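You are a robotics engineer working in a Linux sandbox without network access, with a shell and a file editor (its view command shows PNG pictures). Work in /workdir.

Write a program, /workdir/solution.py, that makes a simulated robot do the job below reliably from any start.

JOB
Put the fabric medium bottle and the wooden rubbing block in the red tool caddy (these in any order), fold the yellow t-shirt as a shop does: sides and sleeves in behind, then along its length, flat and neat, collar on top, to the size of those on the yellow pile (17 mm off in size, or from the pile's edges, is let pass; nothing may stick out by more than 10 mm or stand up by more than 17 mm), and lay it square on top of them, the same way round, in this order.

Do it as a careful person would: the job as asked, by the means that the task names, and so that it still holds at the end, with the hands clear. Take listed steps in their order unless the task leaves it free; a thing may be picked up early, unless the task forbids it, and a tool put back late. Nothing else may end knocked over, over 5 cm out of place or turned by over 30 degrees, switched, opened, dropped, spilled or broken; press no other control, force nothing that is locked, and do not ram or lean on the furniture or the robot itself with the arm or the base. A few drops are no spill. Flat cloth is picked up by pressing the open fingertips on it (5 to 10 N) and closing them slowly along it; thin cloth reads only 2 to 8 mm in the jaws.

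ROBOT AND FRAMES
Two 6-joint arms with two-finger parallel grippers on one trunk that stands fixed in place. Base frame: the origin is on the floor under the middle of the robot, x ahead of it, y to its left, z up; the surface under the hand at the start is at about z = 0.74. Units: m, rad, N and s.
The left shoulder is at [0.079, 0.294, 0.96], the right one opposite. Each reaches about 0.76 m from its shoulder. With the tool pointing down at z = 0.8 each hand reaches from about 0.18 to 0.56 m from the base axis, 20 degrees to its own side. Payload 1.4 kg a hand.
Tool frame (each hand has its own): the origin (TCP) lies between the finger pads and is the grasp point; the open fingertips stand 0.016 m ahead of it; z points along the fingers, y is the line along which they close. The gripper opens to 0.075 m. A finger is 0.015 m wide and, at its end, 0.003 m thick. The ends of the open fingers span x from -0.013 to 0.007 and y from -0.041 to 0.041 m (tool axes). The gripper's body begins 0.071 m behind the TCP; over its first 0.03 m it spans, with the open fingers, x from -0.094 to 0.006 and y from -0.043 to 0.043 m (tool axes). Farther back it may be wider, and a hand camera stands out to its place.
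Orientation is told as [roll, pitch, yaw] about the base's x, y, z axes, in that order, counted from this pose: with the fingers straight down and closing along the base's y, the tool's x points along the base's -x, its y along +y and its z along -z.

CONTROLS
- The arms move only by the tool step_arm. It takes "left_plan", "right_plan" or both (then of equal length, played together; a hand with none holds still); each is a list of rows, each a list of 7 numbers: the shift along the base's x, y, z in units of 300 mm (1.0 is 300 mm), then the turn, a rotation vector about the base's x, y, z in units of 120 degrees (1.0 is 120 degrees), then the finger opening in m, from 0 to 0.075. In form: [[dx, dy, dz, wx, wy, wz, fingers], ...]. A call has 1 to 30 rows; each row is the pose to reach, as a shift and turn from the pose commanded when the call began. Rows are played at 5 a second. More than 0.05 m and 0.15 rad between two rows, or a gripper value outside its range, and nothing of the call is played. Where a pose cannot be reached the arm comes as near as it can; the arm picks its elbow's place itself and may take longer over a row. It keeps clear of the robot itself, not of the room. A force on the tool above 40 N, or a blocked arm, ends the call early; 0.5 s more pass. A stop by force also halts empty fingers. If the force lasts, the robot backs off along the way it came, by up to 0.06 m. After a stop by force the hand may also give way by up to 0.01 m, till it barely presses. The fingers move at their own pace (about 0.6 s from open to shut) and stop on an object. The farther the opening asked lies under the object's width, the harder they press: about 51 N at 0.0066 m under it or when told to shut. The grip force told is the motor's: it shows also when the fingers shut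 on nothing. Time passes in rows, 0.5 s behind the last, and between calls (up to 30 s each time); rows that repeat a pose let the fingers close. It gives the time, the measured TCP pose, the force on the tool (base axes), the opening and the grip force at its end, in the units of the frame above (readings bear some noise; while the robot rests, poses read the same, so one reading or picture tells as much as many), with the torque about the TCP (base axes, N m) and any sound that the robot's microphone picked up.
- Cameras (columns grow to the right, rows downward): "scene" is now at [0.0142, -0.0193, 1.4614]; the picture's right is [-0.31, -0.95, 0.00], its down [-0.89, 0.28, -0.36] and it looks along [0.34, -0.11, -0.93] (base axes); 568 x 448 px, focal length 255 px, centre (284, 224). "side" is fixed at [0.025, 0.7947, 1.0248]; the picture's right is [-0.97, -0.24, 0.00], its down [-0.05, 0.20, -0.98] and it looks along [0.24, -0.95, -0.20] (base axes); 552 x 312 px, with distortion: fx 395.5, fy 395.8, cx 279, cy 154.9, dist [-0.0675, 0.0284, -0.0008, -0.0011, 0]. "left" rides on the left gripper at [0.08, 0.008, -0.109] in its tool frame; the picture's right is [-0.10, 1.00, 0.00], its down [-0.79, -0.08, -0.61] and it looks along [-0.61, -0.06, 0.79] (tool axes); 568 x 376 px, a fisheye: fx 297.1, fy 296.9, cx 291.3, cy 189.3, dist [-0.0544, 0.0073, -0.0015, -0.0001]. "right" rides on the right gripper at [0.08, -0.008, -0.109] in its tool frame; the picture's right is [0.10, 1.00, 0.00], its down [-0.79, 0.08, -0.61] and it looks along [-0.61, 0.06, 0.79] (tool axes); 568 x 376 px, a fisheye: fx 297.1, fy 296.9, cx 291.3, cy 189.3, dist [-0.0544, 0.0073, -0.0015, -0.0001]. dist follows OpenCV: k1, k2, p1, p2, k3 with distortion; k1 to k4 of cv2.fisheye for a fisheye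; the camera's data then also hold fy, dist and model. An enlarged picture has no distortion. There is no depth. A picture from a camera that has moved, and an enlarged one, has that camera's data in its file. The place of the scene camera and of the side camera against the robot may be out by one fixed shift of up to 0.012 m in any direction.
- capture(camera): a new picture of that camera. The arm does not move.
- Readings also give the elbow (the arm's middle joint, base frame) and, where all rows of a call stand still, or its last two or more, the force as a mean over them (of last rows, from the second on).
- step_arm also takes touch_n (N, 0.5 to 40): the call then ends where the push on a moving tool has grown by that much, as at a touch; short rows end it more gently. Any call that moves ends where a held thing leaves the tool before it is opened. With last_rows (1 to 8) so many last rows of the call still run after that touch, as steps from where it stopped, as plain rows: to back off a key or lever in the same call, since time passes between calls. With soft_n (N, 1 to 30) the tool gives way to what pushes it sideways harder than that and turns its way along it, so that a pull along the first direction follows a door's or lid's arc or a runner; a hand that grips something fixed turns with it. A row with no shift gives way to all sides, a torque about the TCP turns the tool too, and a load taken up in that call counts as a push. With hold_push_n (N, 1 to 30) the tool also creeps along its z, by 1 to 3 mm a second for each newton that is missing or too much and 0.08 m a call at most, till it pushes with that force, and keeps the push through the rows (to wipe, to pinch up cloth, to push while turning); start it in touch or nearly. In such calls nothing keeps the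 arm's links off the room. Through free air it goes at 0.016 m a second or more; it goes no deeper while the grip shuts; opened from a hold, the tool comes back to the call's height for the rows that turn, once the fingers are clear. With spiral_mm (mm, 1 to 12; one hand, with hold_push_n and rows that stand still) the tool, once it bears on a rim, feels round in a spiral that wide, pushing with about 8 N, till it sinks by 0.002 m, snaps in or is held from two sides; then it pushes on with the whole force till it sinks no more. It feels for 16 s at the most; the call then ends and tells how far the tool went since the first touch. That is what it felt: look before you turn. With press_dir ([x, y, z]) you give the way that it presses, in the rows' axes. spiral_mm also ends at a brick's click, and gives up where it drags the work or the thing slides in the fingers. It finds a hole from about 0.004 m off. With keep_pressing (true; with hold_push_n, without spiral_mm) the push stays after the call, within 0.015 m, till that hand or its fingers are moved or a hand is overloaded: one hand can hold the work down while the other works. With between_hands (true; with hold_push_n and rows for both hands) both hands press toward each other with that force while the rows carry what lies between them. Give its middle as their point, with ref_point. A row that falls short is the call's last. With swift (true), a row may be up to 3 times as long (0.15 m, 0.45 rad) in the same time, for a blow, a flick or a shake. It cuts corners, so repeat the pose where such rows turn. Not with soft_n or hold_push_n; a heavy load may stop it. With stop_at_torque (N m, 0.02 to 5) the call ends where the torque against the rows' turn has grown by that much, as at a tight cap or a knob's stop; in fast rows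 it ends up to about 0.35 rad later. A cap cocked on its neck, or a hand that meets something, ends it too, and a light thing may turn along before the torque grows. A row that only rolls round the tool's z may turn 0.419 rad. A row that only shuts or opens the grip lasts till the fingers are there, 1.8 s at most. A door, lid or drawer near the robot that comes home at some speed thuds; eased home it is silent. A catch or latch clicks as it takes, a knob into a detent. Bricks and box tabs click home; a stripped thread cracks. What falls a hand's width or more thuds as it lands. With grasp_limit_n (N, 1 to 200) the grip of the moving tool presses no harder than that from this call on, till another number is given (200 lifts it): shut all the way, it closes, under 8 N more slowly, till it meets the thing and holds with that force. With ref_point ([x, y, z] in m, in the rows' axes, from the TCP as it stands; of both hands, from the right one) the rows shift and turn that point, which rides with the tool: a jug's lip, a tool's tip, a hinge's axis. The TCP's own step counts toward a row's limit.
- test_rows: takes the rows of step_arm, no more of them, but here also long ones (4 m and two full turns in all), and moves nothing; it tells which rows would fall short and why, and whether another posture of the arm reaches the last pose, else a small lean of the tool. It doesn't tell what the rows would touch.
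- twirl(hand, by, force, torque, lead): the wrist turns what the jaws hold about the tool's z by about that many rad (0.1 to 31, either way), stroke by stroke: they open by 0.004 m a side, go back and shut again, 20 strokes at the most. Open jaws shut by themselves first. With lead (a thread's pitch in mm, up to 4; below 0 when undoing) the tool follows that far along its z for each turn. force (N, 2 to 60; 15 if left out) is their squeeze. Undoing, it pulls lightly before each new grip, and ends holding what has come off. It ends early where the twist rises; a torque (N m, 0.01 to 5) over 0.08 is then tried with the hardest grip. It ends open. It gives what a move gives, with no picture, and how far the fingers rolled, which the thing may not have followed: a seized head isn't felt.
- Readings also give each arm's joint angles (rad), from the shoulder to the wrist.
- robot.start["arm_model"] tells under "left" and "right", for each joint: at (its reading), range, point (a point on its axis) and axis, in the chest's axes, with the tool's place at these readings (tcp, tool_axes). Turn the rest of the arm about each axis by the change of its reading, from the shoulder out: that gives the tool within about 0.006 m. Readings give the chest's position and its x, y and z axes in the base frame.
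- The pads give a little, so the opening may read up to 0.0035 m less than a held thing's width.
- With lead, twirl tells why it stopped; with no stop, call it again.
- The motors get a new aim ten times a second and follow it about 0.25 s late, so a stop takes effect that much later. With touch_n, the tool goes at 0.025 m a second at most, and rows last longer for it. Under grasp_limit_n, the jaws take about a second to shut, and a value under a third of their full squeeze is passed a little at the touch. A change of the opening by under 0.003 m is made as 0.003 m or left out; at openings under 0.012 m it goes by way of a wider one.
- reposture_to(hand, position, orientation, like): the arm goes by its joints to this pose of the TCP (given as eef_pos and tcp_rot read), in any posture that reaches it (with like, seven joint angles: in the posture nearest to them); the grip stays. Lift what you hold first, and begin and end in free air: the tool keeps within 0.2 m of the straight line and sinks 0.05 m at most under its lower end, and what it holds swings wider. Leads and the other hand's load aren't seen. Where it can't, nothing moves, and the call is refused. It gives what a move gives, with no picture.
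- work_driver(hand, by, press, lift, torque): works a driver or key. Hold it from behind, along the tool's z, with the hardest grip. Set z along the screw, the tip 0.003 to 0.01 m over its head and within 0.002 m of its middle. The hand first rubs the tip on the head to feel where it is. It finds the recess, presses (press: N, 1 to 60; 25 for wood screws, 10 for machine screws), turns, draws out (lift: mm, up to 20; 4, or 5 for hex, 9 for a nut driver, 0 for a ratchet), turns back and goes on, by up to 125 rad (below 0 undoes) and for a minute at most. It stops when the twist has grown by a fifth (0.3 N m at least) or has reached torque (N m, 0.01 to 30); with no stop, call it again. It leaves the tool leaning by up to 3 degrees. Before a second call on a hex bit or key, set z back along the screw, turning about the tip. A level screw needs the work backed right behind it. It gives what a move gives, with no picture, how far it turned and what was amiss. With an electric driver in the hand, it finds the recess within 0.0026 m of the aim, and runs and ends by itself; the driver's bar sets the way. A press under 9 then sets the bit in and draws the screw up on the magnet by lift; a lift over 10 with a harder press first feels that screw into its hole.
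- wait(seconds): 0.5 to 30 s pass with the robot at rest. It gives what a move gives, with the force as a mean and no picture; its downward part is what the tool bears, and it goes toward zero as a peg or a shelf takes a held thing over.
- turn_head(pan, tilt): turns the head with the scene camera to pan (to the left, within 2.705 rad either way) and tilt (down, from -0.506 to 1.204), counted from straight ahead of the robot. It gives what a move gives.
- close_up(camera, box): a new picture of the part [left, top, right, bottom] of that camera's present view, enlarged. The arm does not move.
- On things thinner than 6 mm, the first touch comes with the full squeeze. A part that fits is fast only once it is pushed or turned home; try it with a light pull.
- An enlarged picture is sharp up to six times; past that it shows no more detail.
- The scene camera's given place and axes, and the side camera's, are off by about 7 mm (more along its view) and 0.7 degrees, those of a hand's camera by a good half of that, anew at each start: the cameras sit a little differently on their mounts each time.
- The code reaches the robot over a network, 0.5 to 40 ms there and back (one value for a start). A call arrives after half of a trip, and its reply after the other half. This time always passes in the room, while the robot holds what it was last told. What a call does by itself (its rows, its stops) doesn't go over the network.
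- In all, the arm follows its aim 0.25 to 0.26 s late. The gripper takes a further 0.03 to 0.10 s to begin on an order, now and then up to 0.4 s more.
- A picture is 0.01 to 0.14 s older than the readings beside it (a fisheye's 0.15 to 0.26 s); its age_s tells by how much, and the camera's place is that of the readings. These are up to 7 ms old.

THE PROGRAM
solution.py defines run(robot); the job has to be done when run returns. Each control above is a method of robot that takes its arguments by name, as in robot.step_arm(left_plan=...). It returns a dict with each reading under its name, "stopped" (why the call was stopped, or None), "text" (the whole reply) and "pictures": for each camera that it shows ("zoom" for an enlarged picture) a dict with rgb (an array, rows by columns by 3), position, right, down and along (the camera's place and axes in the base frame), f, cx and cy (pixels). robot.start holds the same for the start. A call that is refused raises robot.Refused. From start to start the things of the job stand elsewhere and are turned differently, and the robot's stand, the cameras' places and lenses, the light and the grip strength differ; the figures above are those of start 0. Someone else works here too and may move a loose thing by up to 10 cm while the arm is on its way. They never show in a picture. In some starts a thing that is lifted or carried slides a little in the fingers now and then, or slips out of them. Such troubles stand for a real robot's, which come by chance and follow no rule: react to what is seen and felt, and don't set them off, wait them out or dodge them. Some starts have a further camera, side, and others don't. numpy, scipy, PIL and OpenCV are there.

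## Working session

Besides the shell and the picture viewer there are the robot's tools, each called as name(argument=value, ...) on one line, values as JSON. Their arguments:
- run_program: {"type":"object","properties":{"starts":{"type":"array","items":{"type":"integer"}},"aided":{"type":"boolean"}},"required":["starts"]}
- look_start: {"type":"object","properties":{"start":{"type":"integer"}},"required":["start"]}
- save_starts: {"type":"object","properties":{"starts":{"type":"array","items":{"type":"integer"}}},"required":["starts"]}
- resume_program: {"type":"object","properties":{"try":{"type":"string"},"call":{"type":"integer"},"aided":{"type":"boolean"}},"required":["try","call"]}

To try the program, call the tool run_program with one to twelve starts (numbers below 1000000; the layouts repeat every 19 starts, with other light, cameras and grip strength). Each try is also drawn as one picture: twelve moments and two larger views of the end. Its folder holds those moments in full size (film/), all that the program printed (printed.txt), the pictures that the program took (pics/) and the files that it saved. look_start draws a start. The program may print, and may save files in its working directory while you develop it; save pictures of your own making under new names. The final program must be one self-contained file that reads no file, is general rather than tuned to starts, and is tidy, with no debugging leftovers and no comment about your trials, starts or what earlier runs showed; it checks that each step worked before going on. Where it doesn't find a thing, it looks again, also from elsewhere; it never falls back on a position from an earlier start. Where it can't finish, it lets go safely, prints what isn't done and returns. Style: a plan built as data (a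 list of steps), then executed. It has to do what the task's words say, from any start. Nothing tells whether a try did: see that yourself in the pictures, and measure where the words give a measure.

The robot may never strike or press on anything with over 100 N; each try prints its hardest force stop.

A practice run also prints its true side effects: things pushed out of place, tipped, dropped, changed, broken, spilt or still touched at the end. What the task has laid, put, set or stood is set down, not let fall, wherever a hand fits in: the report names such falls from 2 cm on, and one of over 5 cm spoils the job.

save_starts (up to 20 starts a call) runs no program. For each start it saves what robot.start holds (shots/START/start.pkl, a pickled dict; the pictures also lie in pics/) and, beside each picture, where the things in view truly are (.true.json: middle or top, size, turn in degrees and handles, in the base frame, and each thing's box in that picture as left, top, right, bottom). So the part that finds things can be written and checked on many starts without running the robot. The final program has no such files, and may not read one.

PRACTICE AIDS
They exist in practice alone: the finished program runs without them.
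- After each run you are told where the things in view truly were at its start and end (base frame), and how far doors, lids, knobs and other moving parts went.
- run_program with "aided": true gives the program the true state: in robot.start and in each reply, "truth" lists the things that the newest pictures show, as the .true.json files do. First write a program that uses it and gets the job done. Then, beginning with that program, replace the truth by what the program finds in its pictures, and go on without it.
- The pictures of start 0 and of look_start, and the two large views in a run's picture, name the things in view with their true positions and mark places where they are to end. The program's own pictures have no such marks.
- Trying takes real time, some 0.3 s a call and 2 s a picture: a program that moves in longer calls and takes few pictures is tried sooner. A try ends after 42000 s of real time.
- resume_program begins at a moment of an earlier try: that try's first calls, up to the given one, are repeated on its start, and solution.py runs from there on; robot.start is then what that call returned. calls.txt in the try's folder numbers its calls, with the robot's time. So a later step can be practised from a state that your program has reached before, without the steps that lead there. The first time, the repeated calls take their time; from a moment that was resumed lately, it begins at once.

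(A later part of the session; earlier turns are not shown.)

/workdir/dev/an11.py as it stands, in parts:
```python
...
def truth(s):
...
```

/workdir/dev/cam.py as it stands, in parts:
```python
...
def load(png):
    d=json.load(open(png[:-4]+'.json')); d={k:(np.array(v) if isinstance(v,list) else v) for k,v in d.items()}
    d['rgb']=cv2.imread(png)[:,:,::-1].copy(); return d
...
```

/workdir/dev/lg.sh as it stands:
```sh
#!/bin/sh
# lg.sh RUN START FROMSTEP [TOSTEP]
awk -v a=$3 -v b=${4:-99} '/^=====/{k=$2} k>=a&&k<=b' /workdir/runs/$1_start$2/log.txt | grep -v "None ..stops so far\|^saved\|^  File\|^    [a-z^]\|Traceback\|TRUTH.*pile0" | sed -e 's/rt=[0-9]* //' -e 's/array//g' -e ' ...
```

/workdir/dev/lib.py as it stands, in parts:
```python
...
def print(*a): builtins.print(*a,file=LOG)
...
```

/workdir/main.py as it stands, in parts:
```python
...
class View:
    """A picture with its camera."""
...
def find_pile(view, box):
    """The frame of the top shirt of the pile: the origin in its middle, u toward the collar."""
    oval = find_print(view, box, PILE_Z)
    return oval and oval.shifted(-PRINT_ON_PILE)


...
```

```bash
cd /workdir; ls runs/014_start10 runs/014_start10/film; ls runs/014_start10/pics | wc -l; W=170 dev/lg.sh 014 10 3 | head -120; cat dev/zo.py; cat dev/an14.py; cat dev/kin.py
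```

```text
runs/014_start10:
calls.txt
film
film.png
log.txt
main_used.py
pics
printed.txt
solution.py
state0.pkl
state1.pkl
state2.pkl
state3.pkl
state4.pkl

runs/014_start10/film:
00_0s.png
01_11s.png
02_22s.png
03_42s.png
04_60s.png
05_71s.png
06_89s.png
07_102s.png
08_123s.png
09_149s.png
10_168s.png
11_191s.png
64
===== 3 fold the left side and sleeve in behind
#44 look<locate close_up
 > register (([ 0.0002, 0.0005, 0. , -0. , -0. , -0.0008]), 1484)
#45 t=59.6 move<pinch n=14 L p=[ 0.2667 -0.1036 0.7969] e=[ 7 -2 -1] lean=[ 0 -2 -1] F=[-3.1, 5.1, -0.2] w=0.0447 g=0.0
#46 sight<pinch capture
 > register (([ 0.0064, 0.0039, 0.0002, 0.0342, -0.0161, 0.0194]), 1162)
#47 t=60.6 pinch<fold_left_side n=2 L p=[ 0.2597 -0.0972 0.7549] e=[0 4 3] lean=[ 0 -4 1] F=[-0.4, 0.3, 2.4] w=0.0447 g=0.0
#48 t=61.3 settle<pinch n=1 L p=[ 0.26 -0.1039 0.7507] e=[1 2 2] lean=[ 0 -3 0] F=[-3.4, 8.1, 1.0] w=0.0447 g=0.0
#49 t=63.0 press<pinch n=6 L p=[ 0.2601 -0.1044 0.7487] e=[1 1 6] lean=[ 0 -4 0] F=[-1.3, 4.2, 9.2] w=0.0444 g=0.0
#50 t=64.8 grip<pinch n=1 L p=[ 0.2586 -0.1087 0.7479] e=[ 0 -3 6] lean=[ 0 -4 -1] F=[-3.5, 7.1, 8.7] w=0.003 g=56.9
#51 t=66.1 move<carry_cloth n=4 L p=[ 0.2555 -0.1057 0.752 ] e=[-3 3 2] lean=[ 2 -8 -24] F=[1.7, -1.8, 3.8] w=0.003 g=57.0
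#52 look<locate close_up
 > register (([ 0.0085, -0.0071, 0. , -0. , -0. , 0.0092]), 616)
#53 t=69.6 move<pinch n=14 R p=[ 0.63 -0.0976 0.8006] e=[6 1 3] lean=[ 0 33 0] F=[-9.1, -3.4, 0.3] w=0.045 g=0.1
#54 sight<pinch capture
 > register (([-0.0125, -0.0124, -0.0073, -0.0584, 0.0537, -0.0076]), 628)
#55 t=70.8 pinch<fold_left_side n=2 R p=[ 0.6378 -0.0982 0.7878] e=[0 0 0] lean=[ 0 35 1] F=[-4.3, -2.0, 16.4] w=0.0447 g=0.1
 ! None ['right hand out of reach, approached as far as the arm can: row 2 (row 2: the arm is stretched; short by 0.016 m and 0.017 rad)']
#56 t=71.5 settle<pinch n=1 R p=[ 0.6225 -0.1026 0.776 ] e=[-3 -4 0] lean=[ 0 33 0] F=[-4.6, -2.9, 22.5] w=0.0447 g=0.0
#57 t=72.2 settle<pinch n=1 R p=[ 0.6055 -0.1063 0.7417] e=[-22 -11 -22] lean=[ 0 29 -2] F=[-9.3, -4.9, 3.3] w=0.045 g=0.1
#58 t=73.9 press<pinch n=6 R p=[ 0.6063 -0.1059 0.7414] e=[-21 -11 6] lean=[ 0 29 -1] F=[3.1, 1.4, 7.5] w=0.0447 g=0.2
#59 t=75.5 grip<pinch n=1 R p=[ 0.6107 -0.1016 0.7404] e=[-17 -6 6] lean=[ 0 30 0] F=[7.9, 4.3, 8.3] w=0.0021 g=56.6
#60 t=76.7 pinch<fold_left_side n=1 R p=[ 0.6097 -0.1026 0.7437] e=[-18 -7 -1] lean=[ 0 30 -1] F=[9.7, 4.7, 0.7] w=0.0513 g=0.2
#61 t=77.6 move<pinch n=2 R p=[ 0.6071 -0.1033 0.795 ] e=[-17 -4 -3] lean=[ 0 30 -1] F=[10.7, 4.2, -0.6] w=0.0513 g=0.0
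#62 sight<pinch capture
 > register (([-0.0036, -0.0078, -0.0023, -0.0348, 0.0486, -0.0206]), 642)
#63 t=80.3 pinch<fold_left_side n=2 R p=[ 0.5806 -0.1219 0.747 ] e=[0 0 0] lean=[ 0 23 -4] F=[8.9, 4.0, -2.1] w=0.0513 g=0.0
 ! stopped in row 2 (right hand): the force on the tool passed its limit at 40 N (the readings are from after the stop); the commanded pose is now the measured one ['righ
#64 t=81.5 settle<pinch n=1 R p=[ 0.5802 -0.121 0.738 ] e=[0 0 0] lean=[-1 22 -4] F=[8.7, 3.7, 2.2] w=0.0513 g=0.1
 ! stopped in row 1 (right hand): the force on the tool passed its limit at 108 N (the readings are from after the stop); the commanded pose is now the measured one 
#65 t=82.4 settle<pinch n=1 R p=[ 0.5851 -0.1183 0.7449] e=[0 0 0] lean=[-1 24 -3] F=[0.9, 1.1, 1.6] w=0.0513 g=0.1
 ! stopped in row 1 (right hand): the force on the tool passed its limit at 54 N (the readings are from after the stop); the commanded pose is now the measured one 
#66 t=83.8 press<pinch n=6 R p=[ 0.5883 -0.1176 0.7426] e=[0 0 6] lean=[-1 24 -3] F=[-5.8, -2.5, 4.0] w=0.0513 g=0.1
 ! stopped in row 2 (right hand): the force on the tool passed its limit at 40 N (the readings are from after the stop); the commanded pose is now the measured one ['stop
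#67 t=84.3 grip<pinch n=1 R p=[ 0.5817 -0.1188 0.7341] e=[0 0 6] lean=[-1 23 -3] F=[10.0, 4.6, -3.4] w=0.0192 g=5.5
 ! stopped in row 1 (right hand): the force on the tool passed its limit at 41 N (the readings are from after the stop); the commanded pose is now the measured one ['stop
#68 t=89.1 move<carry_cloth n=20 L p=[ 0.2517 -0.0098 0.7594] e=[ 0 -6 6] lean=[ 1 -9 -7] F=[0.6, 0.3, 2.5] w=0.0027 g=57.5
#68 t=89.1 move<carry_cloth n=20 R p=[ 0.5862 -0.0171 0.7652] e=[ 1 -2 12] lean=[ 0 33 5] F=[-6.9, -3.8, 1.5] w=0.003 g=56.5
 ! None ['the left forearm leant on something, up to 10 N', 'stops so far: 5, the hardest at 108 N']
#69 t=89.8 settle<turn_under n=1 L p=[ 0.2506 -0.0014 0.7536] e=[-1 -4 7] lean=[ 1 -9 -7] F=[-0.4, -1.6, 4.5] w=0.0027 g=57.0
#69 t=89.8 settle<turn_under n=1 R p=[ 0.5862 -0.0133 0.754 ] e=[ 1 0 13] lean=[ 0 33 6] F=[-7.6, -4.8, 2.9] w=0.003 g=57.5
#70 t=92.2 let_go<turn_under n=1 R p=[ 0.6015 -0.002 0.7556] e=[0 0 0] lean=[-1 37 6] F=[7.5, 3.5, -2.5] w=0.024 g=0.0
 ! stopped in row 1 (right hand): the force on the tool passed its limit at 40 N (the readings are from after the stop); the commanded pose is now the measured one ['stop
#71 t=96.5 move<let_go n=18 R p=[ 0.4213 -0.421 1.2864] e=[ 1 -1 6] lean=[-15 81 1] F=[2.4, 0.1, 2.6] w=0.045 g=0.0
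#72 t=97.3 turn_under<fold_left_side n=1 L p=[ 0.2531 -0.0082 0.7545] e=[ 1 -11 8] lean=[ 1 -9 -3] F=[-2.4, 4.8, 2.2] w=0.0027 g=57.1
#73 t=98.5 let_go<turn_under n=1 L p=[0.2488 0.0073 0.7524] e=[-3 -3 6] lean=[ 1 -10 -1] F=[4.1, -5.1, -2.7] w=0.0237 g=0.0
#74 t=102.1 move<let_go n=15 L p=[0.3731 0.4172 1.1191] e=[-7 -3 -1] lean=[17 57 -1] F=[-2.3, 0.0, -4.8] w=0.0447 g=0.1
offsets {'left': ([0.0103, 0.0062, 0.0019]), 'right': ([-0.0246, -0.022 , -0.0152])}
TRUTH (last seen) yellow t-shirt {'centre': [0.466, -0.098, 0.745], 'corners': [[0.234, 0.017, 0.746], [0.244, -0.236, 0.742], [0.593, -0.31, 0.744], [0.653, 0.024, 0.749
TRUTH (last seen) pile {'centre': [0.368, -0.542, 0.771], 'yaw': -95.0, 'tilt': 0}
===== 4 fold the right side and sleeve in behind
#75 look<shirt_points close_up
 > side_line (Frame(origin=([0.2355, 0.0111]), angle=np.float64(0.700360402710591)), np.float64(0.0019932173861729394))
 > ends_of (np.float64(0.0007374631018832745), np.float64(0.41882846839520327))
#76 t=106.2 move<pinch n=16 L p=[ 0.2615 -0.1786 0.8049] e=[ 3 -4 7] lean=[ 7 -6 -7] F=[-6.0, 11.3, -0.6] w=0.0447 g=0.0
#77 sight<pinch capture
 > register (([-0.0022, 0.0023, -0.0064, -0.0091, -0.0085, 0.0106]), 746)
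#78 t=107.2 pinch<fold_right_side n=2 L p=[ 0.2577 -0.1803 0.7603] e=[-1 -6 8] lean=[ 8 -7 -5] F=[-5.7, 10.9, 1.5] w=0.0447 g=0.0
#79 t=108.0 settle<pinch n=1 L p=[ 0.2546 -0.1689 0.7482] e=[-5 0 5] lean=[ 8 -8 -3] F=[-0.4, 0.6, -0.8] w=0.0447 g=0.0
#80 t=108.7 settle<pinch n=1 L p=[ 0.2626 -0.1834 0.7556] e=[-1 -9 8] lean=[ 8 -7 -5] F=[-4.6, 9.0, 1.8] w=0.0447 g=0.1
#81 t=110.4 press<pinch n=6 L p=[ 0.2576 -0.1776 0.7438] e=[-6 -3 6] lean=[ 8 -8 -3] F=[2.5, -2.3, 8.1] w=0.0447 g=0.0
#82 t=116.0 grip<pinch n=1 L p=[ 0.2562 -0.1766 0.7432] e=[-7 -2 6] lean=[ 8 -9 -3] F=[-3.4, 6.6, 7.5] w=0.0036 g=19.2
#83 t=117.1 move<carry_cloth n=3 L p=[ 0.2498 -0.1731 0.7481] e=[-6 4 -2] lean=[ 9 -11 -23] F=[2.8, -3.4, 2.7] w=0.0036 g=18.9
#84 t=120.3 move<pinch n=13 R p=[ 0.634 -0.1699 0.8071] e=[9 0 9] lean=[ 1 34 0] F=[-7.9, -2.5, -0.2] w=0.045 g=0.1
#85 sight<pinch capture
 > register (([ 0.0069, -0.0025, -0.0018, -0.0423, -0.0089, 0.0146]), 434)
#86 t=121.3 pinch<fold_right_side n=2 R p=[ 0.6224 -0.1722 0.7545] e=[-2 -2 2] lean=[ 1 29 -1] F=[-11.7, -3.8, 2.0] w=0.045 g=0.2
#87 t=122.1 settle<pinch n=1 R p=[ 0.6303 -0.1675 0.753 ] e=[4 1 4] lean=[ 1 30 0] F=[-13.2, -4.7, 0.7] w=0.045 g=0.1
#88 t=122.9 settle<pinch n=1 R p=[ 0.6172 -0.1724 0.7443] e=[-4 -2 -4] lean=[ 1 28 -1] F=[13.2, 3.6, -2.2] w=0.045 g=0.0
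#89 t=124.6 press<pinch n=6 R p=[ 0.6222 -0.1706 0.7373] e=[1 0 6] lean=[ 1 30 0] F=[5.2, 1.7, 7.7] w=0.0447 g=0.0
#90 t=126.6 grip<pinch n=1 R p=[ 0.6264 -0.1685 0.7363] e=[5 2 6] lean=[ 1 30 0] F=[-12.3, -3.4, 7.0] w=0.0027 g=57.3
#91 t=132.9 move<carry_cloth n=27 L p=[ 0.2486 -0.1565 0.7519] e=[ 0 0 -1] lean=[ 7 -13 -24] F=[-3.3, 6.3, 3.3] w=0.0036 g=18.6
#91 t=132.9 move<carry_cloth n=27 R p=[ 0.6259 -0.1502 0.7478] e=[-4 2 -5] lean=[-1 30 1] F=[7.2, 3.7, -0.2] w=0.0027 g=57.2
#92 t=133.6 settle<turn_under n=1 L p=[ 0.2492 -0.158 0.7529] e=[ 1 -1 -1] lean=[ 7 -13 -24] F=[-3.8, 6.8, 3.0] w=0.0036 g=18.8
#92 t=133.6 settle<turn_under n=1 R p=[ 0.6271 -0.1514 0.7505] e=[-3 3 -8] lean=[ 0 30 1] F=[-0.5, -0.4, -2.2] w=0.0027 g=57.2
#93 t=134.8 let_go<turn_under n=1 R p=[ 0.628 -0.1621 0.751 ] e=[-2 0 -7] lean=[ 0 31 0] F=[14.3, 3.9, -3.2] w=0.0237 g=0.1
#94 t=138.6 move<let_go n=16 R p=[ 0.4227 -0.4217 1.2808] e=[ 3 -2 1] lean=[-16 81 1] F=[0.2, 1.3, -4.0] w=0.0447 g=0.1
#95 t=139.7 turn_under<fold_right_side n=3 L p=[ 0.2519 -0.1735 0.7549] e=[ 3 -17 1] lean=[ 6 -11 -8] F=[-2.6, 6.3, 1.4] w=0.0036 g=19.0
#96 t=141.0 let_go<turn_under n=1 L p=[ 0.2482 -0.1705 0.7547] e=[ 0 -6 1] lean=[ 7 -11 -4] F=[1.5, -0.9, 1.4] w=0.0237 g=0.0
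#97 t=145.1 move<let_go n=18 L p=[0.373 0.4191 1.1112] e=[-7 -1 -9] lean=[17 57 -2] F=[-1.9, -0.8, -3.5] w=0.0447 g=0.1
offsets {'left': ([ 0.008 , 0.0085, -0.0045]), 'right': ([-0.0178, -0.0245, -0.017 ])}
TRUTH (last seen) yellow t-shirt {'centre': [0.459, -0.078, 0.747], 'corners': [[0.226, 0.004, 0.743], [0.241, -0.19, 0.749], [0.655, -0.148, 0.753], [0.649, 0.018, 0.744
TRUTH (last seen) pile {'centre': [0.368, -0.542, 0.771], 'yaw': -95.0, 'tilt': 0}
===== 5 draw the pile within reach of both hands
#98 look<shirt_points close_up
 > side_line (Frame(origin=([0.2356, 0.0004]), angle=np.float64(2.128621168712519)), np.float64(0.002998576685922638))
 > side_line (Frame(origin=([ 0.238 , -0.1924]), angle=np.float64(6.015726042104849)), np.float64(0.002633717504065009))
 > measure_strip (Frame(origin=([ 0.6649, -0.0655]), angle=np.float64(4.072173605408684)), np.float64(0.1774541641488467))
#99 look<see_pile close_up
 > find_print Frame(origin=([ 0.3095, -0.5236]), angle=-8.403233702667308)
#100 t=148.7 move<fetch_pile n=13 R p=[ 0.362 -0.5467 0.7889] e=[-2 1 1] lean=[-39 0 0] F=[-0.9, 0.5, 2.6] w=0.0597 g=0.0
#101 t=150.4 press<fetch_pile n=6 R p=[ 0.3639 -0.5476 0.7729] e=[0 0 6] lean=[-39 0 0] F=[-3.9, 2.4, 1.4] w=0.0597 g=0.0
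#102 t=154.2 fetch_pile n=16 R p=[ 0.3529 -0.3216 0.7408] e=[-7 -7 6] lean=[-38 0 -2] F=[1.8, -3.5, 5.8] w=0.0594 g=0.1
#103 t=157.5 move<park n=14 R p=[ 0.4183 -0.4221 1.2793] e=[-2 -2 -1] lean=[-16 79 0] F=[-1.9, 2.1, -3.9] w=0.0447 g=0.0
#104 look<see_pile close_up
 > find_print Frame(origin=([ 0.3014, -0.3337]), angle=-5.3939157775944295)
#105 t=160.8 move<fetch_pile n=13 R p=[ 0.353 -0.3556 0.7944] e=[-4 -1 6] lean=[-10 0 0] F=[-1.2, -0.1, 2.6] w=0.0597 g=0.0
#106 t=161.6 settle<fetch_pile n=1 R p=[ 0.3591 -0.3553 0.7871] e=[-1 -1 6] lean=[-10 0 0] F=[-5.3, -0.1, 1.7] w=0.0597 g=0.0
#107 t=163.3 press<fetch_pile n=6 R p=[ 0.3608 -0.355 0.7745] e=[ 1 -1 6] lean=[-10 1 0] F=[-0.5, -1.1, 2.6] w=0.0597 g=0.1
#108 t=164.4 fetch_pile n=3 R p=[ 0.3631 -0.31 0.7674] e=[-1 -1 6] lean=[-10 0 0] F=[-4.9, -0.5, 1.6] w=0.0597 g=0.1
#109 t=167.6 move<park n=13 R p=[ 0.4189 -0.4196 1.2788] e=[-1 0 -1] lean=[-16 79 1] F=[-3.5, 2.5, -5.1] w=0.0447 g=0.1
#110 look<see_pile close_up
 > find_print Frame(origin=([ 0.3013, -0.3336]), angle=-5.485200355660879)
#111 t=170.8 move<fetch_pile n=13 R p=[ 0.3526 -0.3548 0.7959] e=[-4 0 8] lean=[-10 0 0] F=[-0.2, 0.0, 0.9] w=0.0597 g=0.1
#112 t=171.6 settle<fetch_pile n=1 R p=[ 0.3584 -0.3553 0.786 ] e=[-2 0 6] lean=[-10 0 0] F=[-6.3, 0.0, 1.4] w=0.0597 g=0.1
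#113 t=173.3 press<fetch_pile n=6 R p=[ 0.3606 -0.3553 0.7742] e=[0 0 6] lean=[-10 0 0] F=[-0.5, 0.1, 2.9] w=0.0597 g=0.0
#114 t=174.4 fetch_pile n=3 R p=[ 0.3626 -0.3108 0.7671] e=[-1 0 6] lean=[-10 0 0] F=[-2.7, -0.5, 2.0] w=0.0597 g=0.0
#115 t=177.6 move<park n=13 R p=[ 0.4176 -0.4191 1.2788] e=[-2 1 -1] lean=[-15 79 1] F=[-2.3, 1.8, -3.8] w=0.0447 g=0.0
#116 look<see_pile close_up
 > find_print Frame(origin=([ 0.3014, -0.3336]), angle=-5.28033552314389)
#117 t=180.9 move<fetch_pile n=13 R p=[ 0.3521 -0.3554 0.7952] e=[-5 -1 7] lean=[-10 -1 0] F=[-0.9, -1.0, 1.6] w=0.0597 g=0.1
#118 t=181.6 settle<fetch_pile n=1 R p=[ 0.3593 -0.3549 0.7862] e=[-2 -1 5] lean=[-10 0 0] F=[-5.7, 0.0, 0.1] w=0.0597 g=0.1
#119 t=182.3 settle<fetch_pile n=1 R p=[ 0.3577 -0.3546 0.7863] e=[-1 -1 4] lean=[-10 0 0] F=[6.3, -1.8, -2.0] w=0.0597 g=0.2
#120 t=184.1 press<fetch_pile n=6 R p=[ 0.3585 -0.3549 0.776 ] e=[ 0 -1 6] lean=[-10 0 0] F=[-0.3, -0.9, 3.3] w=0.0597 g=0.1
#121 t=185.2 fetch_pile n=3 R p=[ 0.3608 -0.3102 0.7685] e=[-1 -1 6] lean=[-10 0 0] F=[-5.7, -0.9, 1.8] w=0.0597 g=0.0
#122 t=188.3 move<park n=13 R p=[ 0.4177 -0.4193 1.2793] e=[-2 1 -1] lean=[-15 79 1] F=[-2.5, 1.7, -4.9] w=0.0447 g=0.1
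 ~~~~~~^^^^^^^^^^^
main.Trouble: the pile does not come within reach of both hands

#123 t=189.3 grip n=1 L p=[0.376 0.417 1.1152] e=[-4 -3 -5] lean=[15 58 -1] F=[-1.7, -1.1, -3.7] w=0.0297 g=0.2
"""zo.py RUN starts(comma) from_index [max]: ortho views of zoom pictures"""
import sys,glob,json; sys.path.insert(0,'/workdir/dev'); sys.path.insert(0,'/workdir')
from cam import load
from main import *
run=sys.argv[1]; starts=sys.argv[2].split(','); first=int(sys.argv[3]); mx=int(sys.argv[4]) if len(sys.argv)>4 else 4
box=eval(sys.argv[5]) if len(sys.argv)>5 else (.14,.76,-.48,.14); cell=float(sys.argv[6]) if len(sys.argv)>6 else .0016
rows=[]
for s in starts:
    fs=[f for f in sorted(glob.glob(f'/workdir/runs/{run}_start{s}/pics/*_zoom.png')) if int(f.split('/')[-1][:3])>=first]
    row=[]
    for f in fs:
        p=load(f); v=View(p)
        g=np.stack(np.meshgrid(np.arange(box[1],box[0],-cell),np.arange(box[3],box[2],-cell),indexing='ij'),-1)
        px=(v.project(raised(g,.745))-.5).astype(np.float32)
        im=cv2.remap(np.ascontiguousarray(p['rgb']),px[...,0],px[...,1],cv2.INTER_AREA)
        if (im.sum(2)>0).mean()<.55 and len(sys.argv)<=5: continue
        cv2.putText(im,f'{s}:'+f.split('/')[-1][:3],(3,14),0,.5,(255,255,255),1)
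        row.append(im)
    row=row[:mx]; row+=[row[0]*0]*(mx-len(row)); rows.append(np.hstack(row))
cv2.imwrite('/workdir/dev/t.png',np.vstack(rows)[...,::-1])
import pickle,re,collections,glob,sys
sys.path.insert(0,'/workdir')
from main import *
np.set_printoptions(precision=3,suppress=True,linewidth=190)
def links(hand,tip,lean):
    axes=attitude(lean)
    upper, fore = 0.264, np.hypot(0.245, 0.06)
    W=tip+axes@WRIST; wrist=W-SHOULDERS[hand]
    az=np.arctan2(wrist[:,1],wrist[:,0]); d=np.stack([np.cos(az),np.sin(az),0*az],1)
    turned = Rotation.from_euler("z", -az[:, None]).as_matrix() @ axes @ FINGERS_DOWN
    pitch = np.arctan2(turned[:, 0, 2], turned[:, 2, 2])
    out = np.hypot(wrist[:, 0], wrist[:, 1]) - 0.02 + 0.074 * np.sin(pitch)
    up = wrist[:, 2] + 0.074 * np.cos(pitch)
    stretch=np.hypot(out,up)
    bend = np.arccos(np.clip((stretch ** 2 - upper ** 2 - fore ** 2) / (2 * upper * fore), -1, 1))
    sh = np.arctan2(out, up) - np.arctan2(fore * np.sin(bend), upper + fore * np.cos(bend))
    S=SHOULDERS[hand]+.02*d
    E=S+upper*(np.sin(sh)[:,None]*d+np.cos(sh)[:,None]*UP)
    J4=S+out[:,None]*d+up[:,None]*UP
    fa=sh+bend+np.arctan2(.06,.245)
    K=J4-.245*(np.sin(fa)[:,None]*d+np.cos(fa)[:,None]*UP)
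    return dict(S=S,E=E,K=K,J4=J4,W=W,B=tip+axes@np.array([-.041,0,-.09]),T=tip,C=tip+axes@HAND_PARTS[0])
def segd(a,b,c,d,n=14):
    t=np.linspace(0,1,n)[None,:,None]
    P=a[:,None]+t*(b-a)[:,None]; Q=c[:,None]+t*(d-c)[:,None]
    return np.linalg.norm(P[:,:,None]-Q[:,None],axis=3).min((1,2))
if __name__=='__main__':
    D=[d for f in glob.glob('runs/015_*/probe.pkl') for d in pickle.load(open(f,'rb'))]
    X=[];Y=[]
    for d in D:
        r=np.array(d['rows']); m=re.findall(r'\(row (\d+): ([^;]*);',d['text'])
        if not m: X.append(r[-1]);Y.append('ok'); continue
        k,why=min((int(k),w) for k,w in m)
        X.append(r[k-1]);Y.append(why); X.append(r[k-2]);Y.append('pre')
    X=np.array(X);Y=np.array(Y); print(collections.Counter(Y))
    L=links('left',X[:,0,:3],X[:,0,3:]);R=links('right',X[:,1,:3],X[:,1,3:])
    segs=[('S','E'),('K','J4'),('J4','W'),('W','B'),('B','T'),('C','C')]
    hit=np.array(['other arm' in y for y in Y]); free=(Y=='ok')|(Y=='pre')
    M={(a,b):segd(L[a[0]],L[a[1]],R[b[0]],R[b[1]]) for a in segs for b in segs}
    lim={k:v[free].min() for k,v in M.items()}
    print('min free distance'); 
    for a in segs: print(a,np.array([lim[a,b] for b in segs]))
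    for i in np.nonzero(hit)[0]:
        o=sorted(M,key=lambda k:M[k][i])[:3]
        print(X[i,0],X[i,1,3:].round(),[(''.join(k[0]),''.join(k[1]),round(M[k][i],3)) for k in o])
    for i in np.nonzero(np.array(['body' in y for y in Y]))[0][:12]: print('body',X[i,0],L['W'][i],L['C'][i])
import numpy as np
from scipy.spatial.transform import Rotation as Rot
DOWN=np.diag([-1.,1.,-1.])
def rot(yaw=0.,pitch=0.,roll=0.):
    """yaw about base z; pitch>0 leans finger tips outward (toward tool's body side)"""
    return (Rot.from_euler('z',yaw)*Rot.from_euler('y',-pitch)*Rot.from_euler('x',roll)).as_matrix()@DOWN
LO=np.array([-2.583,-1.536,0.035,-1.536,0.035,-2.059]);HI=np.array([3.019,2.059,3.054,1.536,3.107,2.059])
def ik(side,p,R):
    s=1 if side=='left' else -1
    w=np.asarray(p)+R@np.array([-0.044,0,-0.1663])-np.array([0.06,0.3*s,0.96])
    az=np.arctan2(w[1],w[0]); r=np.hypot(w[0],w[1])-0.02
    M=Rot.from_euler('z',-az).as_matrix()@R@DOWN
    # M = Ry(a) Rx(b) Rz(c)
    a,b,c=Rot.from_matrix(M).as_euler('YXZ')
    r4=r+0.074*np.sin(a); z4=w[2]+0.074*np.cos(a)
    L1=0.264;L2=np.hypot(0.245,0.06);d=np.hypot(r4,z4)
    slack=L1+L2-d
    ce=np.clip((d*d-L1*L1-L2*L2)/(2*L1*L2),-1,1);e=np.arccos(ce)
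    q2=np.arctan2(r4,z4)-np.arctan2(L2*np.sin(e),L1+L2*np.cos(e))
    q3=e+np.arctan2(0.06,0.245)
    q4=a+np.pi-q2-q3
    q=np.array([-s*az,q2,q3,q4,np.pi/2+s*b,s*c])
    return q,slack,float(min((q-LO).min(),(HI-q).min()))
if __name__=='__main__':
    import pickle
    d=pickle.load(open('shots/0/start.pkl','rb'))
    for side in('left','right'):
        R=Rot.from_euler('xyz',d[side+'_tcp_rot']).as_matrix()@DOWN
        print(ik(side,d[side+'_eef_pos'],R),d[side+'_joint angles'])
    # reach map: max x for each y, for tool yaw/pitch
    print('right hand, z=0.756; x range per y')
    for yaw,pitch in [(0,0),(0,20),(0,35),(90,0),(90,25),(90,-25),(-90,0),(-90,25),(-90,-25),(180,0),(180,-30),(45,30),(30,35)]:
        out=[]
        for y in np.arange(-0.7,0.31,0.1):
            ok=[x for x in np.arange(0.15,0.85,0.005) if (lambda r:r[1]>0.008 and r[2]>0.03)(ik('right',[x,y,0.756],rot(np.radians(yaw),np.radians(pitch))))]
            out.append('%.2f-%.2f'%(min(ok),max(ok)) if ok else '    -    ')
        print('%4d %3d '%(yaw,pitch),' '.join(out))
    print('         ',' '.join('%9.1f'%y for y in np.arange(-0.7,0.31,0.1)))
```

View /workdir/start0/pics/000_scene.png

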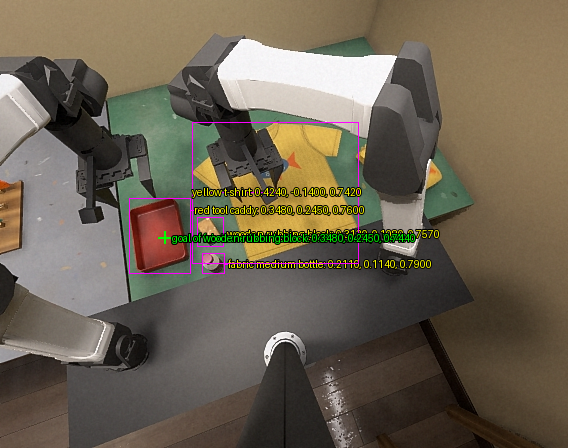

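```bash
cd /workdir; python3 dev/zo.py 014 10,2,18 30 4; ls runs/014_start10/pics | grep zoom.png; cat runs/014_start10/printed.txt | tail -20; tail -5 runs/014_start10/calls.txt
```

```text
004_zoom.png
011_zoom.png
012_zoom.png
029_zoom.png
030_zoom.png
051_zoom.png
052_zoom.png
062_zoom.png
091_zoom.png
119_zoom.png
120_zoom.png
127_zoom.png
134_zoom.png
141_zoom.png
151_zoom.png
FAILED at 5 Trouble('the pile does not come within reach of both hands')
121 185.2 s step_arm
122 188.3 s step_arm
123 189.3 s step_arm
124 191.2 s step_arm
125 191.2 s close_up
```

View /workdir/dev/t.png

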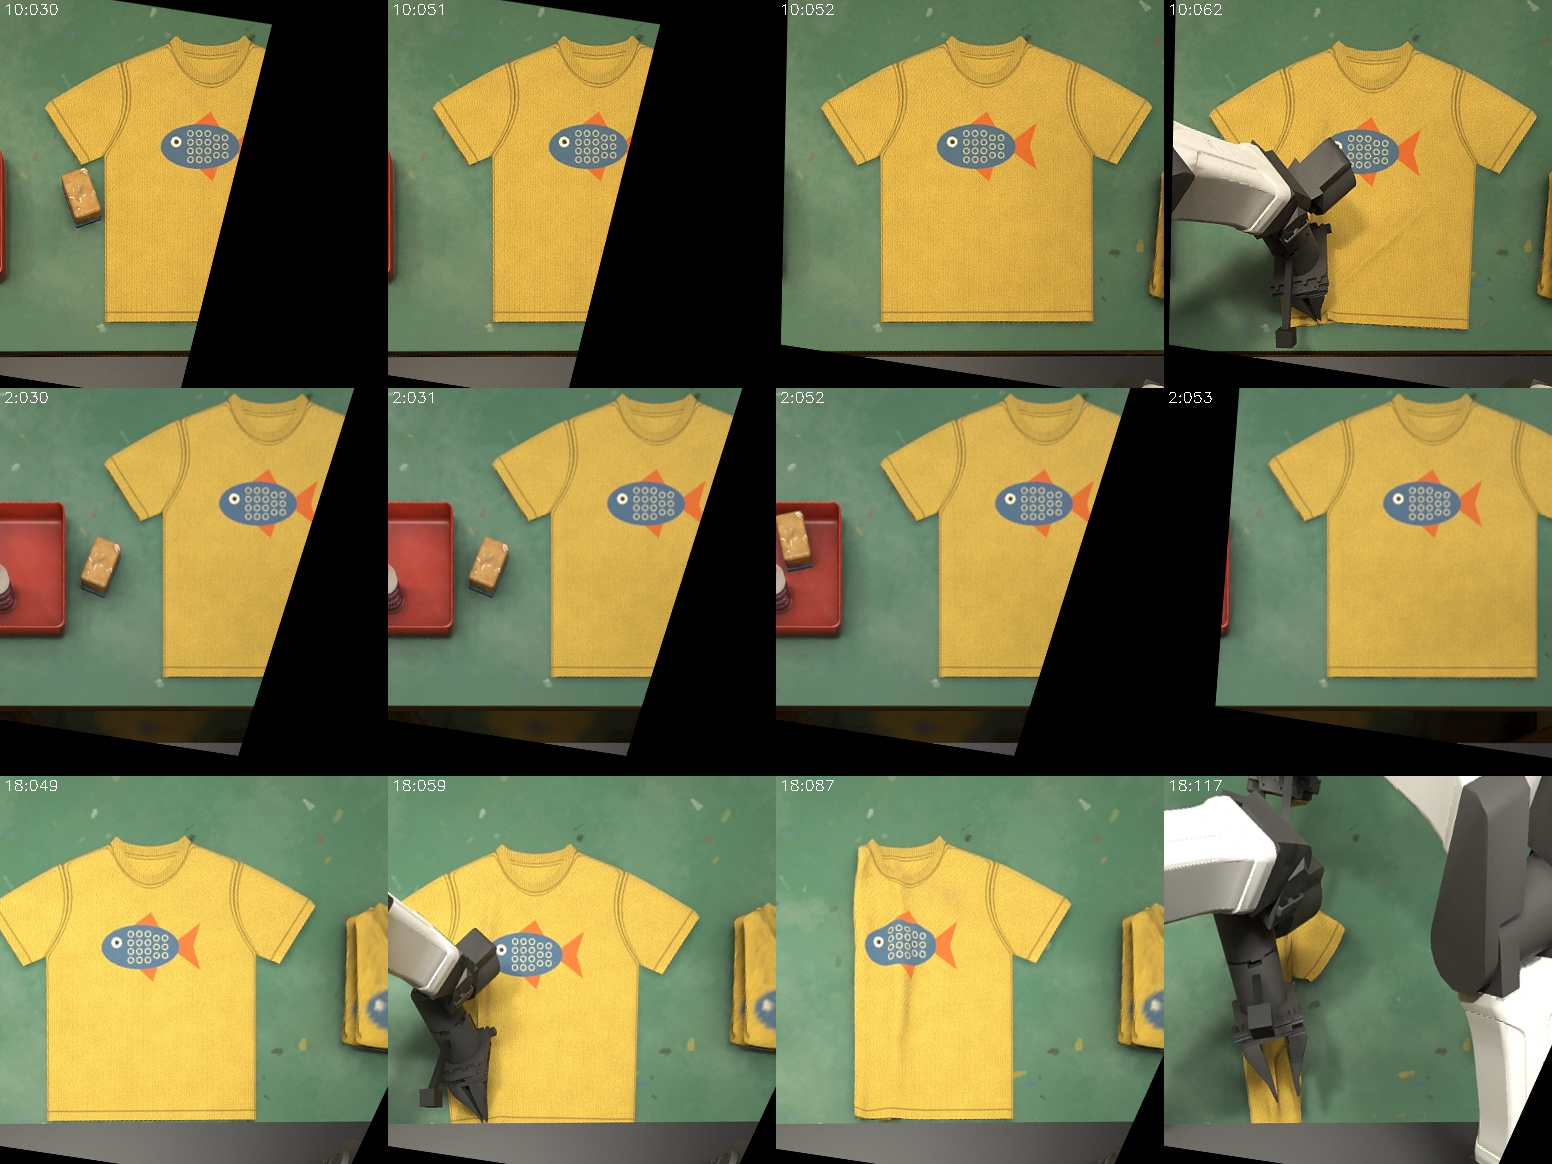

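```bash
cd /workdir; python3 - <<'E'
import cv2,numpy as np
a=[cv2.imread(f'runs/014_start10/pics/{k}_zoom.png') for k in ('119','120','127')]
a=[cv2.resize(i,(int(i.shape[1]*480/i.shape[0]),480)) for i in a]
cv2.imwrite('dev/t.png',np.hstack(a))
E
grep TRUTH runs/014_start10/log.txt | tail -4; cat shots/0/pics/*scene*.true.json | head -80
```

```text
TRUTH (last seen) pile0 {'centre': [0.378, -0.544, 0.75], 'yaw': -98.0, 'tilt': 0}
TRUTH  yellow t-shirt {'centre': [0.459, -0.078, 0.747], 'corners': [[0.226, 0.004, 0.743], [0.241, -0.19, 0.749], [0.655, -0.148, 0.753], [0.649, 0.018, 0.744]], 'top_z': 0.765, 'own_corners': [[0.223, -0.053, 0.742], [0.237, -0.15, 0.742], [0.568, -0.025, 0.745], [0.555, -0.1, 0.741]], 'lies_open': 0.52, 'neck': [0.657, -0.06, 0.742]}
TRUTH  pile {'centre': [0.365, -0.36, 0.761], 'yaw': -98.0, 'tilt': 7}
TRUTH  pile0 {'centre': [0.379, -0.539, 0.75], 'yaw': -97.0, 'tilt': 0}
{"time_s": 0.0, "things": [{"name": "fabric medium bottle", "centre": [0.211, 0.114, 0.79], "size": [0.04, 0.04, 0.1], "yaw": -95.0, "tilt": 0, "foot_top_z": [0.74, 0.84], "box": [202, 253, 224, 273]}, {"name": "tool caddy", "top": [0.348, 0.245, 0.744], "size": [0.124, 0.184], "yaw": -90.0}, {"name": "wooden rubbing block", "centre": [0.313, 0.108, 0.757], "size": [0.042, 0.07, 0.034], "yaw": -74.0, "tilt": 0, "foot_top_z": [0.74, 0.774], "box": [197, 217, 223, 246]}, {"name": "yellow t-shirt", "centre": [0.424, -0.14, 0.742], "corners": [[0.193, 0.027, 0.742], [0.193, -0.306, 0.742], [0.539, -0.392, 0.743], [0.539, 0.112, 0.743]], "top_z": 0.748, "own_corners": [[0.193, 0.027, 0.742], [0.193, -0.306, 0.742], [0.539, -0.392, 0.743], [0.539, 0.112, 0.743]], "lies_open": 1.0, "neck": [0.627, -0.14, 0.742], "box": [192, 122, 358, 263]}, {"name": "red tool caddy", "centre":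 [0.348, 0.245, 0.76], "size": [0.13, 0.19, 0.04], "yaw": -90.0, "tilt": 0, "foot_top_z": [0.74, 0.78], "box": [129, 198, 190, 273]}]}
```

View /workdir/dev/t.png

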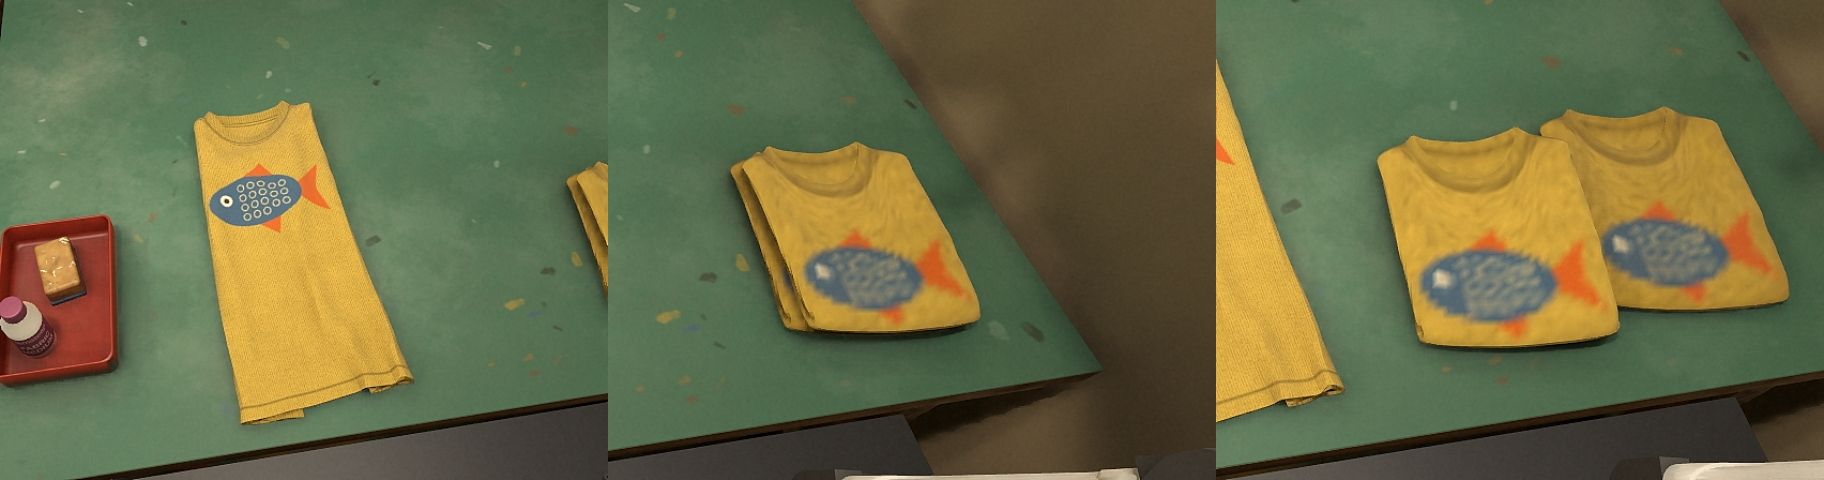

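```bash
cd /workdir; cat dev/an11.py | head -40; ls shots | wc -l; ls shots | sort -n | tr '\n' ' '; python3 - <<'E'
import json,glob,collections,numpy as np
D=collections.defaultdict(dict)
for f in glob.glob('shots/*/pics/*.true.json'):
    s=int(f.split('/')[1])
    for t in json.load(open(f))['things']:
        n=t['name']
        if 'folded' in n: n='pile' if t['centre'][2]>.76 else 'pile0'
        D[s%19].setdefault(n,{})[s]=t
for k in sorted(D):
    sh=list(D[k]['yellow t-shirt'].values())[0]
    x0,yc=sh['corners'][0][0],sh['centre'][1]
    print(k,x0,yc,[(s,t['centre'][:2],t['yaw']+90) for s,t in D[k].get('pile',{}).items()][:3],[(t['centre'][:2],t['yaw']+90) for s,t in D[k].get('pile0',{}).items()][:1])
E
```

```text
import sys,time,json,glob; sys.path.insert(0,'/workdir/dev')
from cam import load
exec(''.join(open(f).read() for f in sorted(glob.glob('/workdir/src/[abc]_*.py'))))
np.set_printoptions(precision=4,suppress=True,linewidth=170)
def truth(s):
    T={}
    for f in sorted(glob.glob(f'/workdir/shots/{s%19}/pics/*.true.json')):
        d=json.load(open(f))
        for t in (d if isinstance(d,list) else d.get('things',d)):
            n=t['name']
            if 'folded' in n: n='pile' if t['centre'][2]>0.76 else 'pile0'
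            T[n]=t
    return T
PT={0:(.338,-.506,-80),4:(.444,-.469,-92),6:(.395,-.537,-95),3:(.321,-.572,-76),5:(.379,-.571,-94)}
if __name__=='__main__':
  for s in range(10):
    L=lambda n:View(load(f'/workdir/runs/005_start{s}/pics/{n}.png'))
    T=truth(s); o=np.array([T['yellow t-shirt']['own_corners'][0][0],T['yellow t-shirt']['centre'][1]])
    t0=time.time(); g=guess_shirt(L('003_scene')); t1=time.time()
    v=L('004_zoom'); f,err=fit_shirt(v,g,tilt=0.02); t2=time.time()
    C=lambda n:(lambda v:v.moved(err,v.position))(L(n))
    f2,_=fit_shirt(C('004_zoom'),f)
    rel=lambda fr,t,a=None:'None' if fr is None else '%s %.1f'%(((f2.local(fr.origin)+o-t[:2])*1000).round().astype(int),fr.angle-f2.angle-(0 if a is None else a+90))
    v=C('006_zoom'); box=(0.15,0.7,o[1]+0.1,o[1]+0.5)
    out=[rel(fn(v,box),T[n]['centre'],T[n]['yaw']) for fn,n in((find_caddy,'red tool caddy'),(find_bottle,'fabric medium bottle'),(find_block,'wooden rubbing block'))]
    t3=time.time()
    p=find_pile(C('005_zoom'),(o[0]-.05,o[0]+.35,o[1]-.56,o[1]-.2))
    print(s,'guess',(g.origin-o).round(3),g.angle,'fit',(f.origin-o).round(3),round(f.angle,1),(f2.origin-f.origin).round(4),out,'pile',rel(p,PT[s],PT[s][2]) if s in PT else p is not None,'t %.2f %.2f %.2f %.2f'%(t1-t0,t2-t1,t3-t2,time.time()-t3))
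19
0 1 2 3 4 5 6 7 8 9 10 11 12 13 14 15 16 17 18 0 0.193 -0.14 [] []
1 0.243 -0.19 [] []
2 0.293 -0.29 [] []
3 0.193 -0.19 [(3, [0.321, -0.572], 14.0)] [([0.331, -0.559], 12.0)]
4 0.343 -0.14 [] []
5 0.193 -0.19 [(5, [0.379, -0.571], -4.0)] [([0.389, -0.572], -7.0)]
6 0.243 -0.14 [] []
7 0.293 -0.19 [] []
8 0.293 -0.24 [] []
9 0.343 -0.19 [] []
10 0.243 -0.19 [(10, [0.368, -0.542], -5.0)] [([0.378, -0.544], -8.0)]
11 0.243 -0.24 [] []
12 0.193 -0.24 [] []
13 0.343 -0.14 [] []
14 0.293 -0.29 [] []
15 0.243 -0.24 [] []
16 0.293 -0.14 [] []
17 0.193 -0.24 [] []
18 0.193 -0.09 [] []
```

```bash
cd /workdir; for d in runs/01[234]_*; do echo $d $(grep -m1 "TRUTH.* pile {" $d/log.txt | cut -c1-120) $(grep -m1 "> find_pile" $d/log.txt | cut -c1-100); done; python3 - <<'E'
import sys; sys.path.insert(0,'dev')
from cam import load
from main import *
import an11
for s in range(10):
    T=an11.truth(s); o=np.array([T['yellow t-shirt']['own_corners'][0][0],T['yellow t-shirt']['centre'][1]])
    p=find_pile(View(load(f'/workdir/runs/005_start{s}/pics/005_zoom.png')),(o[0]-.05,o[0]+.35,o[1]-.56,o[1]-.2))
    print(s,o,p and (p.origin.round(3),(p.origin-o).round(3),round(p.angle,1)))
E
```

```text
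runs/012_start0
runs/012_start1
runs/012_start2
runs/012_start3
runs/013_start0 TRUTH (last seen) pile {'centre': [0.338, -0.506, 0.771], 'yaw': -80.0, 'tilt': 0} > find_pile Frame(origin=array([ 0.3407, -0.5051]), angle=9.202288787631431)
runs/013_start10 TRUTH (last seen) pile {'centre': [0.368, -0.542, 0.771], 'yaw': -95.0, 'tilt': 0} > find_pile Frame(origin=array([ 0.3631, -0.5473]), angle=-8.266075391942252)
runs/013_start18 TRUTH (last seen) pile {'centre': [0.404, -0.485, 0.771], 'yaw': -91.0, 'tilt': 0} > find_pile Frame(origin=array([ 0.4007, -0.4875]), angle=-4.405470216750359)
runs/013_start2 TRUTH (last seen) pile {'centre': [0.425, -0.682, 0.771], 'yaw': -87.0, 'tilt': 0} > find_pile Frame(origin=array([ 0.4241, -0.6815]), angle=-0.7273806167890484)
runs/013_start4 TRUTH (last seen) pile {'centre': [0.444, -0.469, 0.771], 'yaw': -92.0, 'tilt': 0} > find_pile Frame(origin=array([ 0.4312, -0.4767]), angle=-4.728978014628865)
runs/013_start7 TRUTH (last seen) pile {'centre': [0.44, -0.583, 0.771], 'yaw': -94.0, 'tilt': 0} > find_pile Frame(origin=array([ 0.4385, -0.5717]), angle=-7.865363234144979)
runs/014_start10 TRUTH (last seen) pile {'centre': [0.368, -0.542, 0.771], 'yaw': -95.0, 'tilt': 0} > find_pile Frame(origin=array([ 0.3637, -0.5477]), angle=-8.30300439603434)
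runs/014_start17 TRUTH (last seen) pile {'centre': [0.324, -0.644, 0.771], 'yaw': -85.0, 'tilt': 0} > find_pile Frame(origin=array([ 0.3262, -0.6453]), angle=3.24637951988052)
runs/014_start18 TRUTH (last seen) pile {'centre': [0.404, -0.485, 0.771], 'yaw': -91.0, 'tilt': 0} > find_pile Frame(origin=array([ 0.4016, -0.487 ]), angle=-4.166362880820202)
runs/014_start2 TRUTH (last seen) pile {'centre': [0.425, -0.682, 0.771], 'yaw': -87.0, 'tilt': 0} > find_pile Frame(origin=array([ 0.4254, -0.6772]), angle=-0.6962764356344451)
runs/014_start4 TRUTH (last seen) pile {'centre': [0.444, -0.469, 0.771], 'yaw': -92.0, 'tilt': 0} > find_pile Frame(origin=array([ 0.4313, -0.47 ]), angle=-4.647206676827238)
runs/014_start7 TRUTH (last seen) pile {'centre': [0.44, -0.583, 0.771], 'yaw': -94.0, 'tilt': 0} > find_pile Frame(origin=array([ 0.4359, -0.5761]), angle=-7.727932346833086)
0 [ 0.193 -0.14 ] (array([ 0.352, -0.516]), array([ 0.159, -0.376]), 9.6)
1 [ 0.243 -0.19 ] (array([ 0.417, -0.56 ]), array([ 0.174, -0.37 ]), -8.6)
2 [ 0.293 -0.29 ] (array([ 0.428, -0.687]), array([ 0.135, -0.397]), -0.8)
3 [ 0.193 -0.19 ] (array([ 0.314, -0.586]), array([ 0.121, -0.396]), 13.7)
4 [ 0.343 -0.14 ] (array([ 0.453, -0.461]), array([ 0.11 , -0.321]), -5.0)
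5 [ 0.193 -0.19 ] (array([ 0.369, -0.566]), array([ 0.176, -0.376]), -8.1)
6 [ 0.243 -0.14 ] (array([ 0.405, -0.563]), array([ 0.162, -0.423]), -6.9)
7 [ 0.293 -0.19 ] (array([ 0.444, -0.564]), array([ 0.151, -0.374]), -8.1)
8 [ 0.293 -0.24 ] (array([ 0.407, -0.636]), array([ 0.114, -0.396]), 4.7)
9 [ 0.343 -0.19 ] (array([ 0.501, -0.606]), array([ 0.158, -0.416]), -1.4)
```

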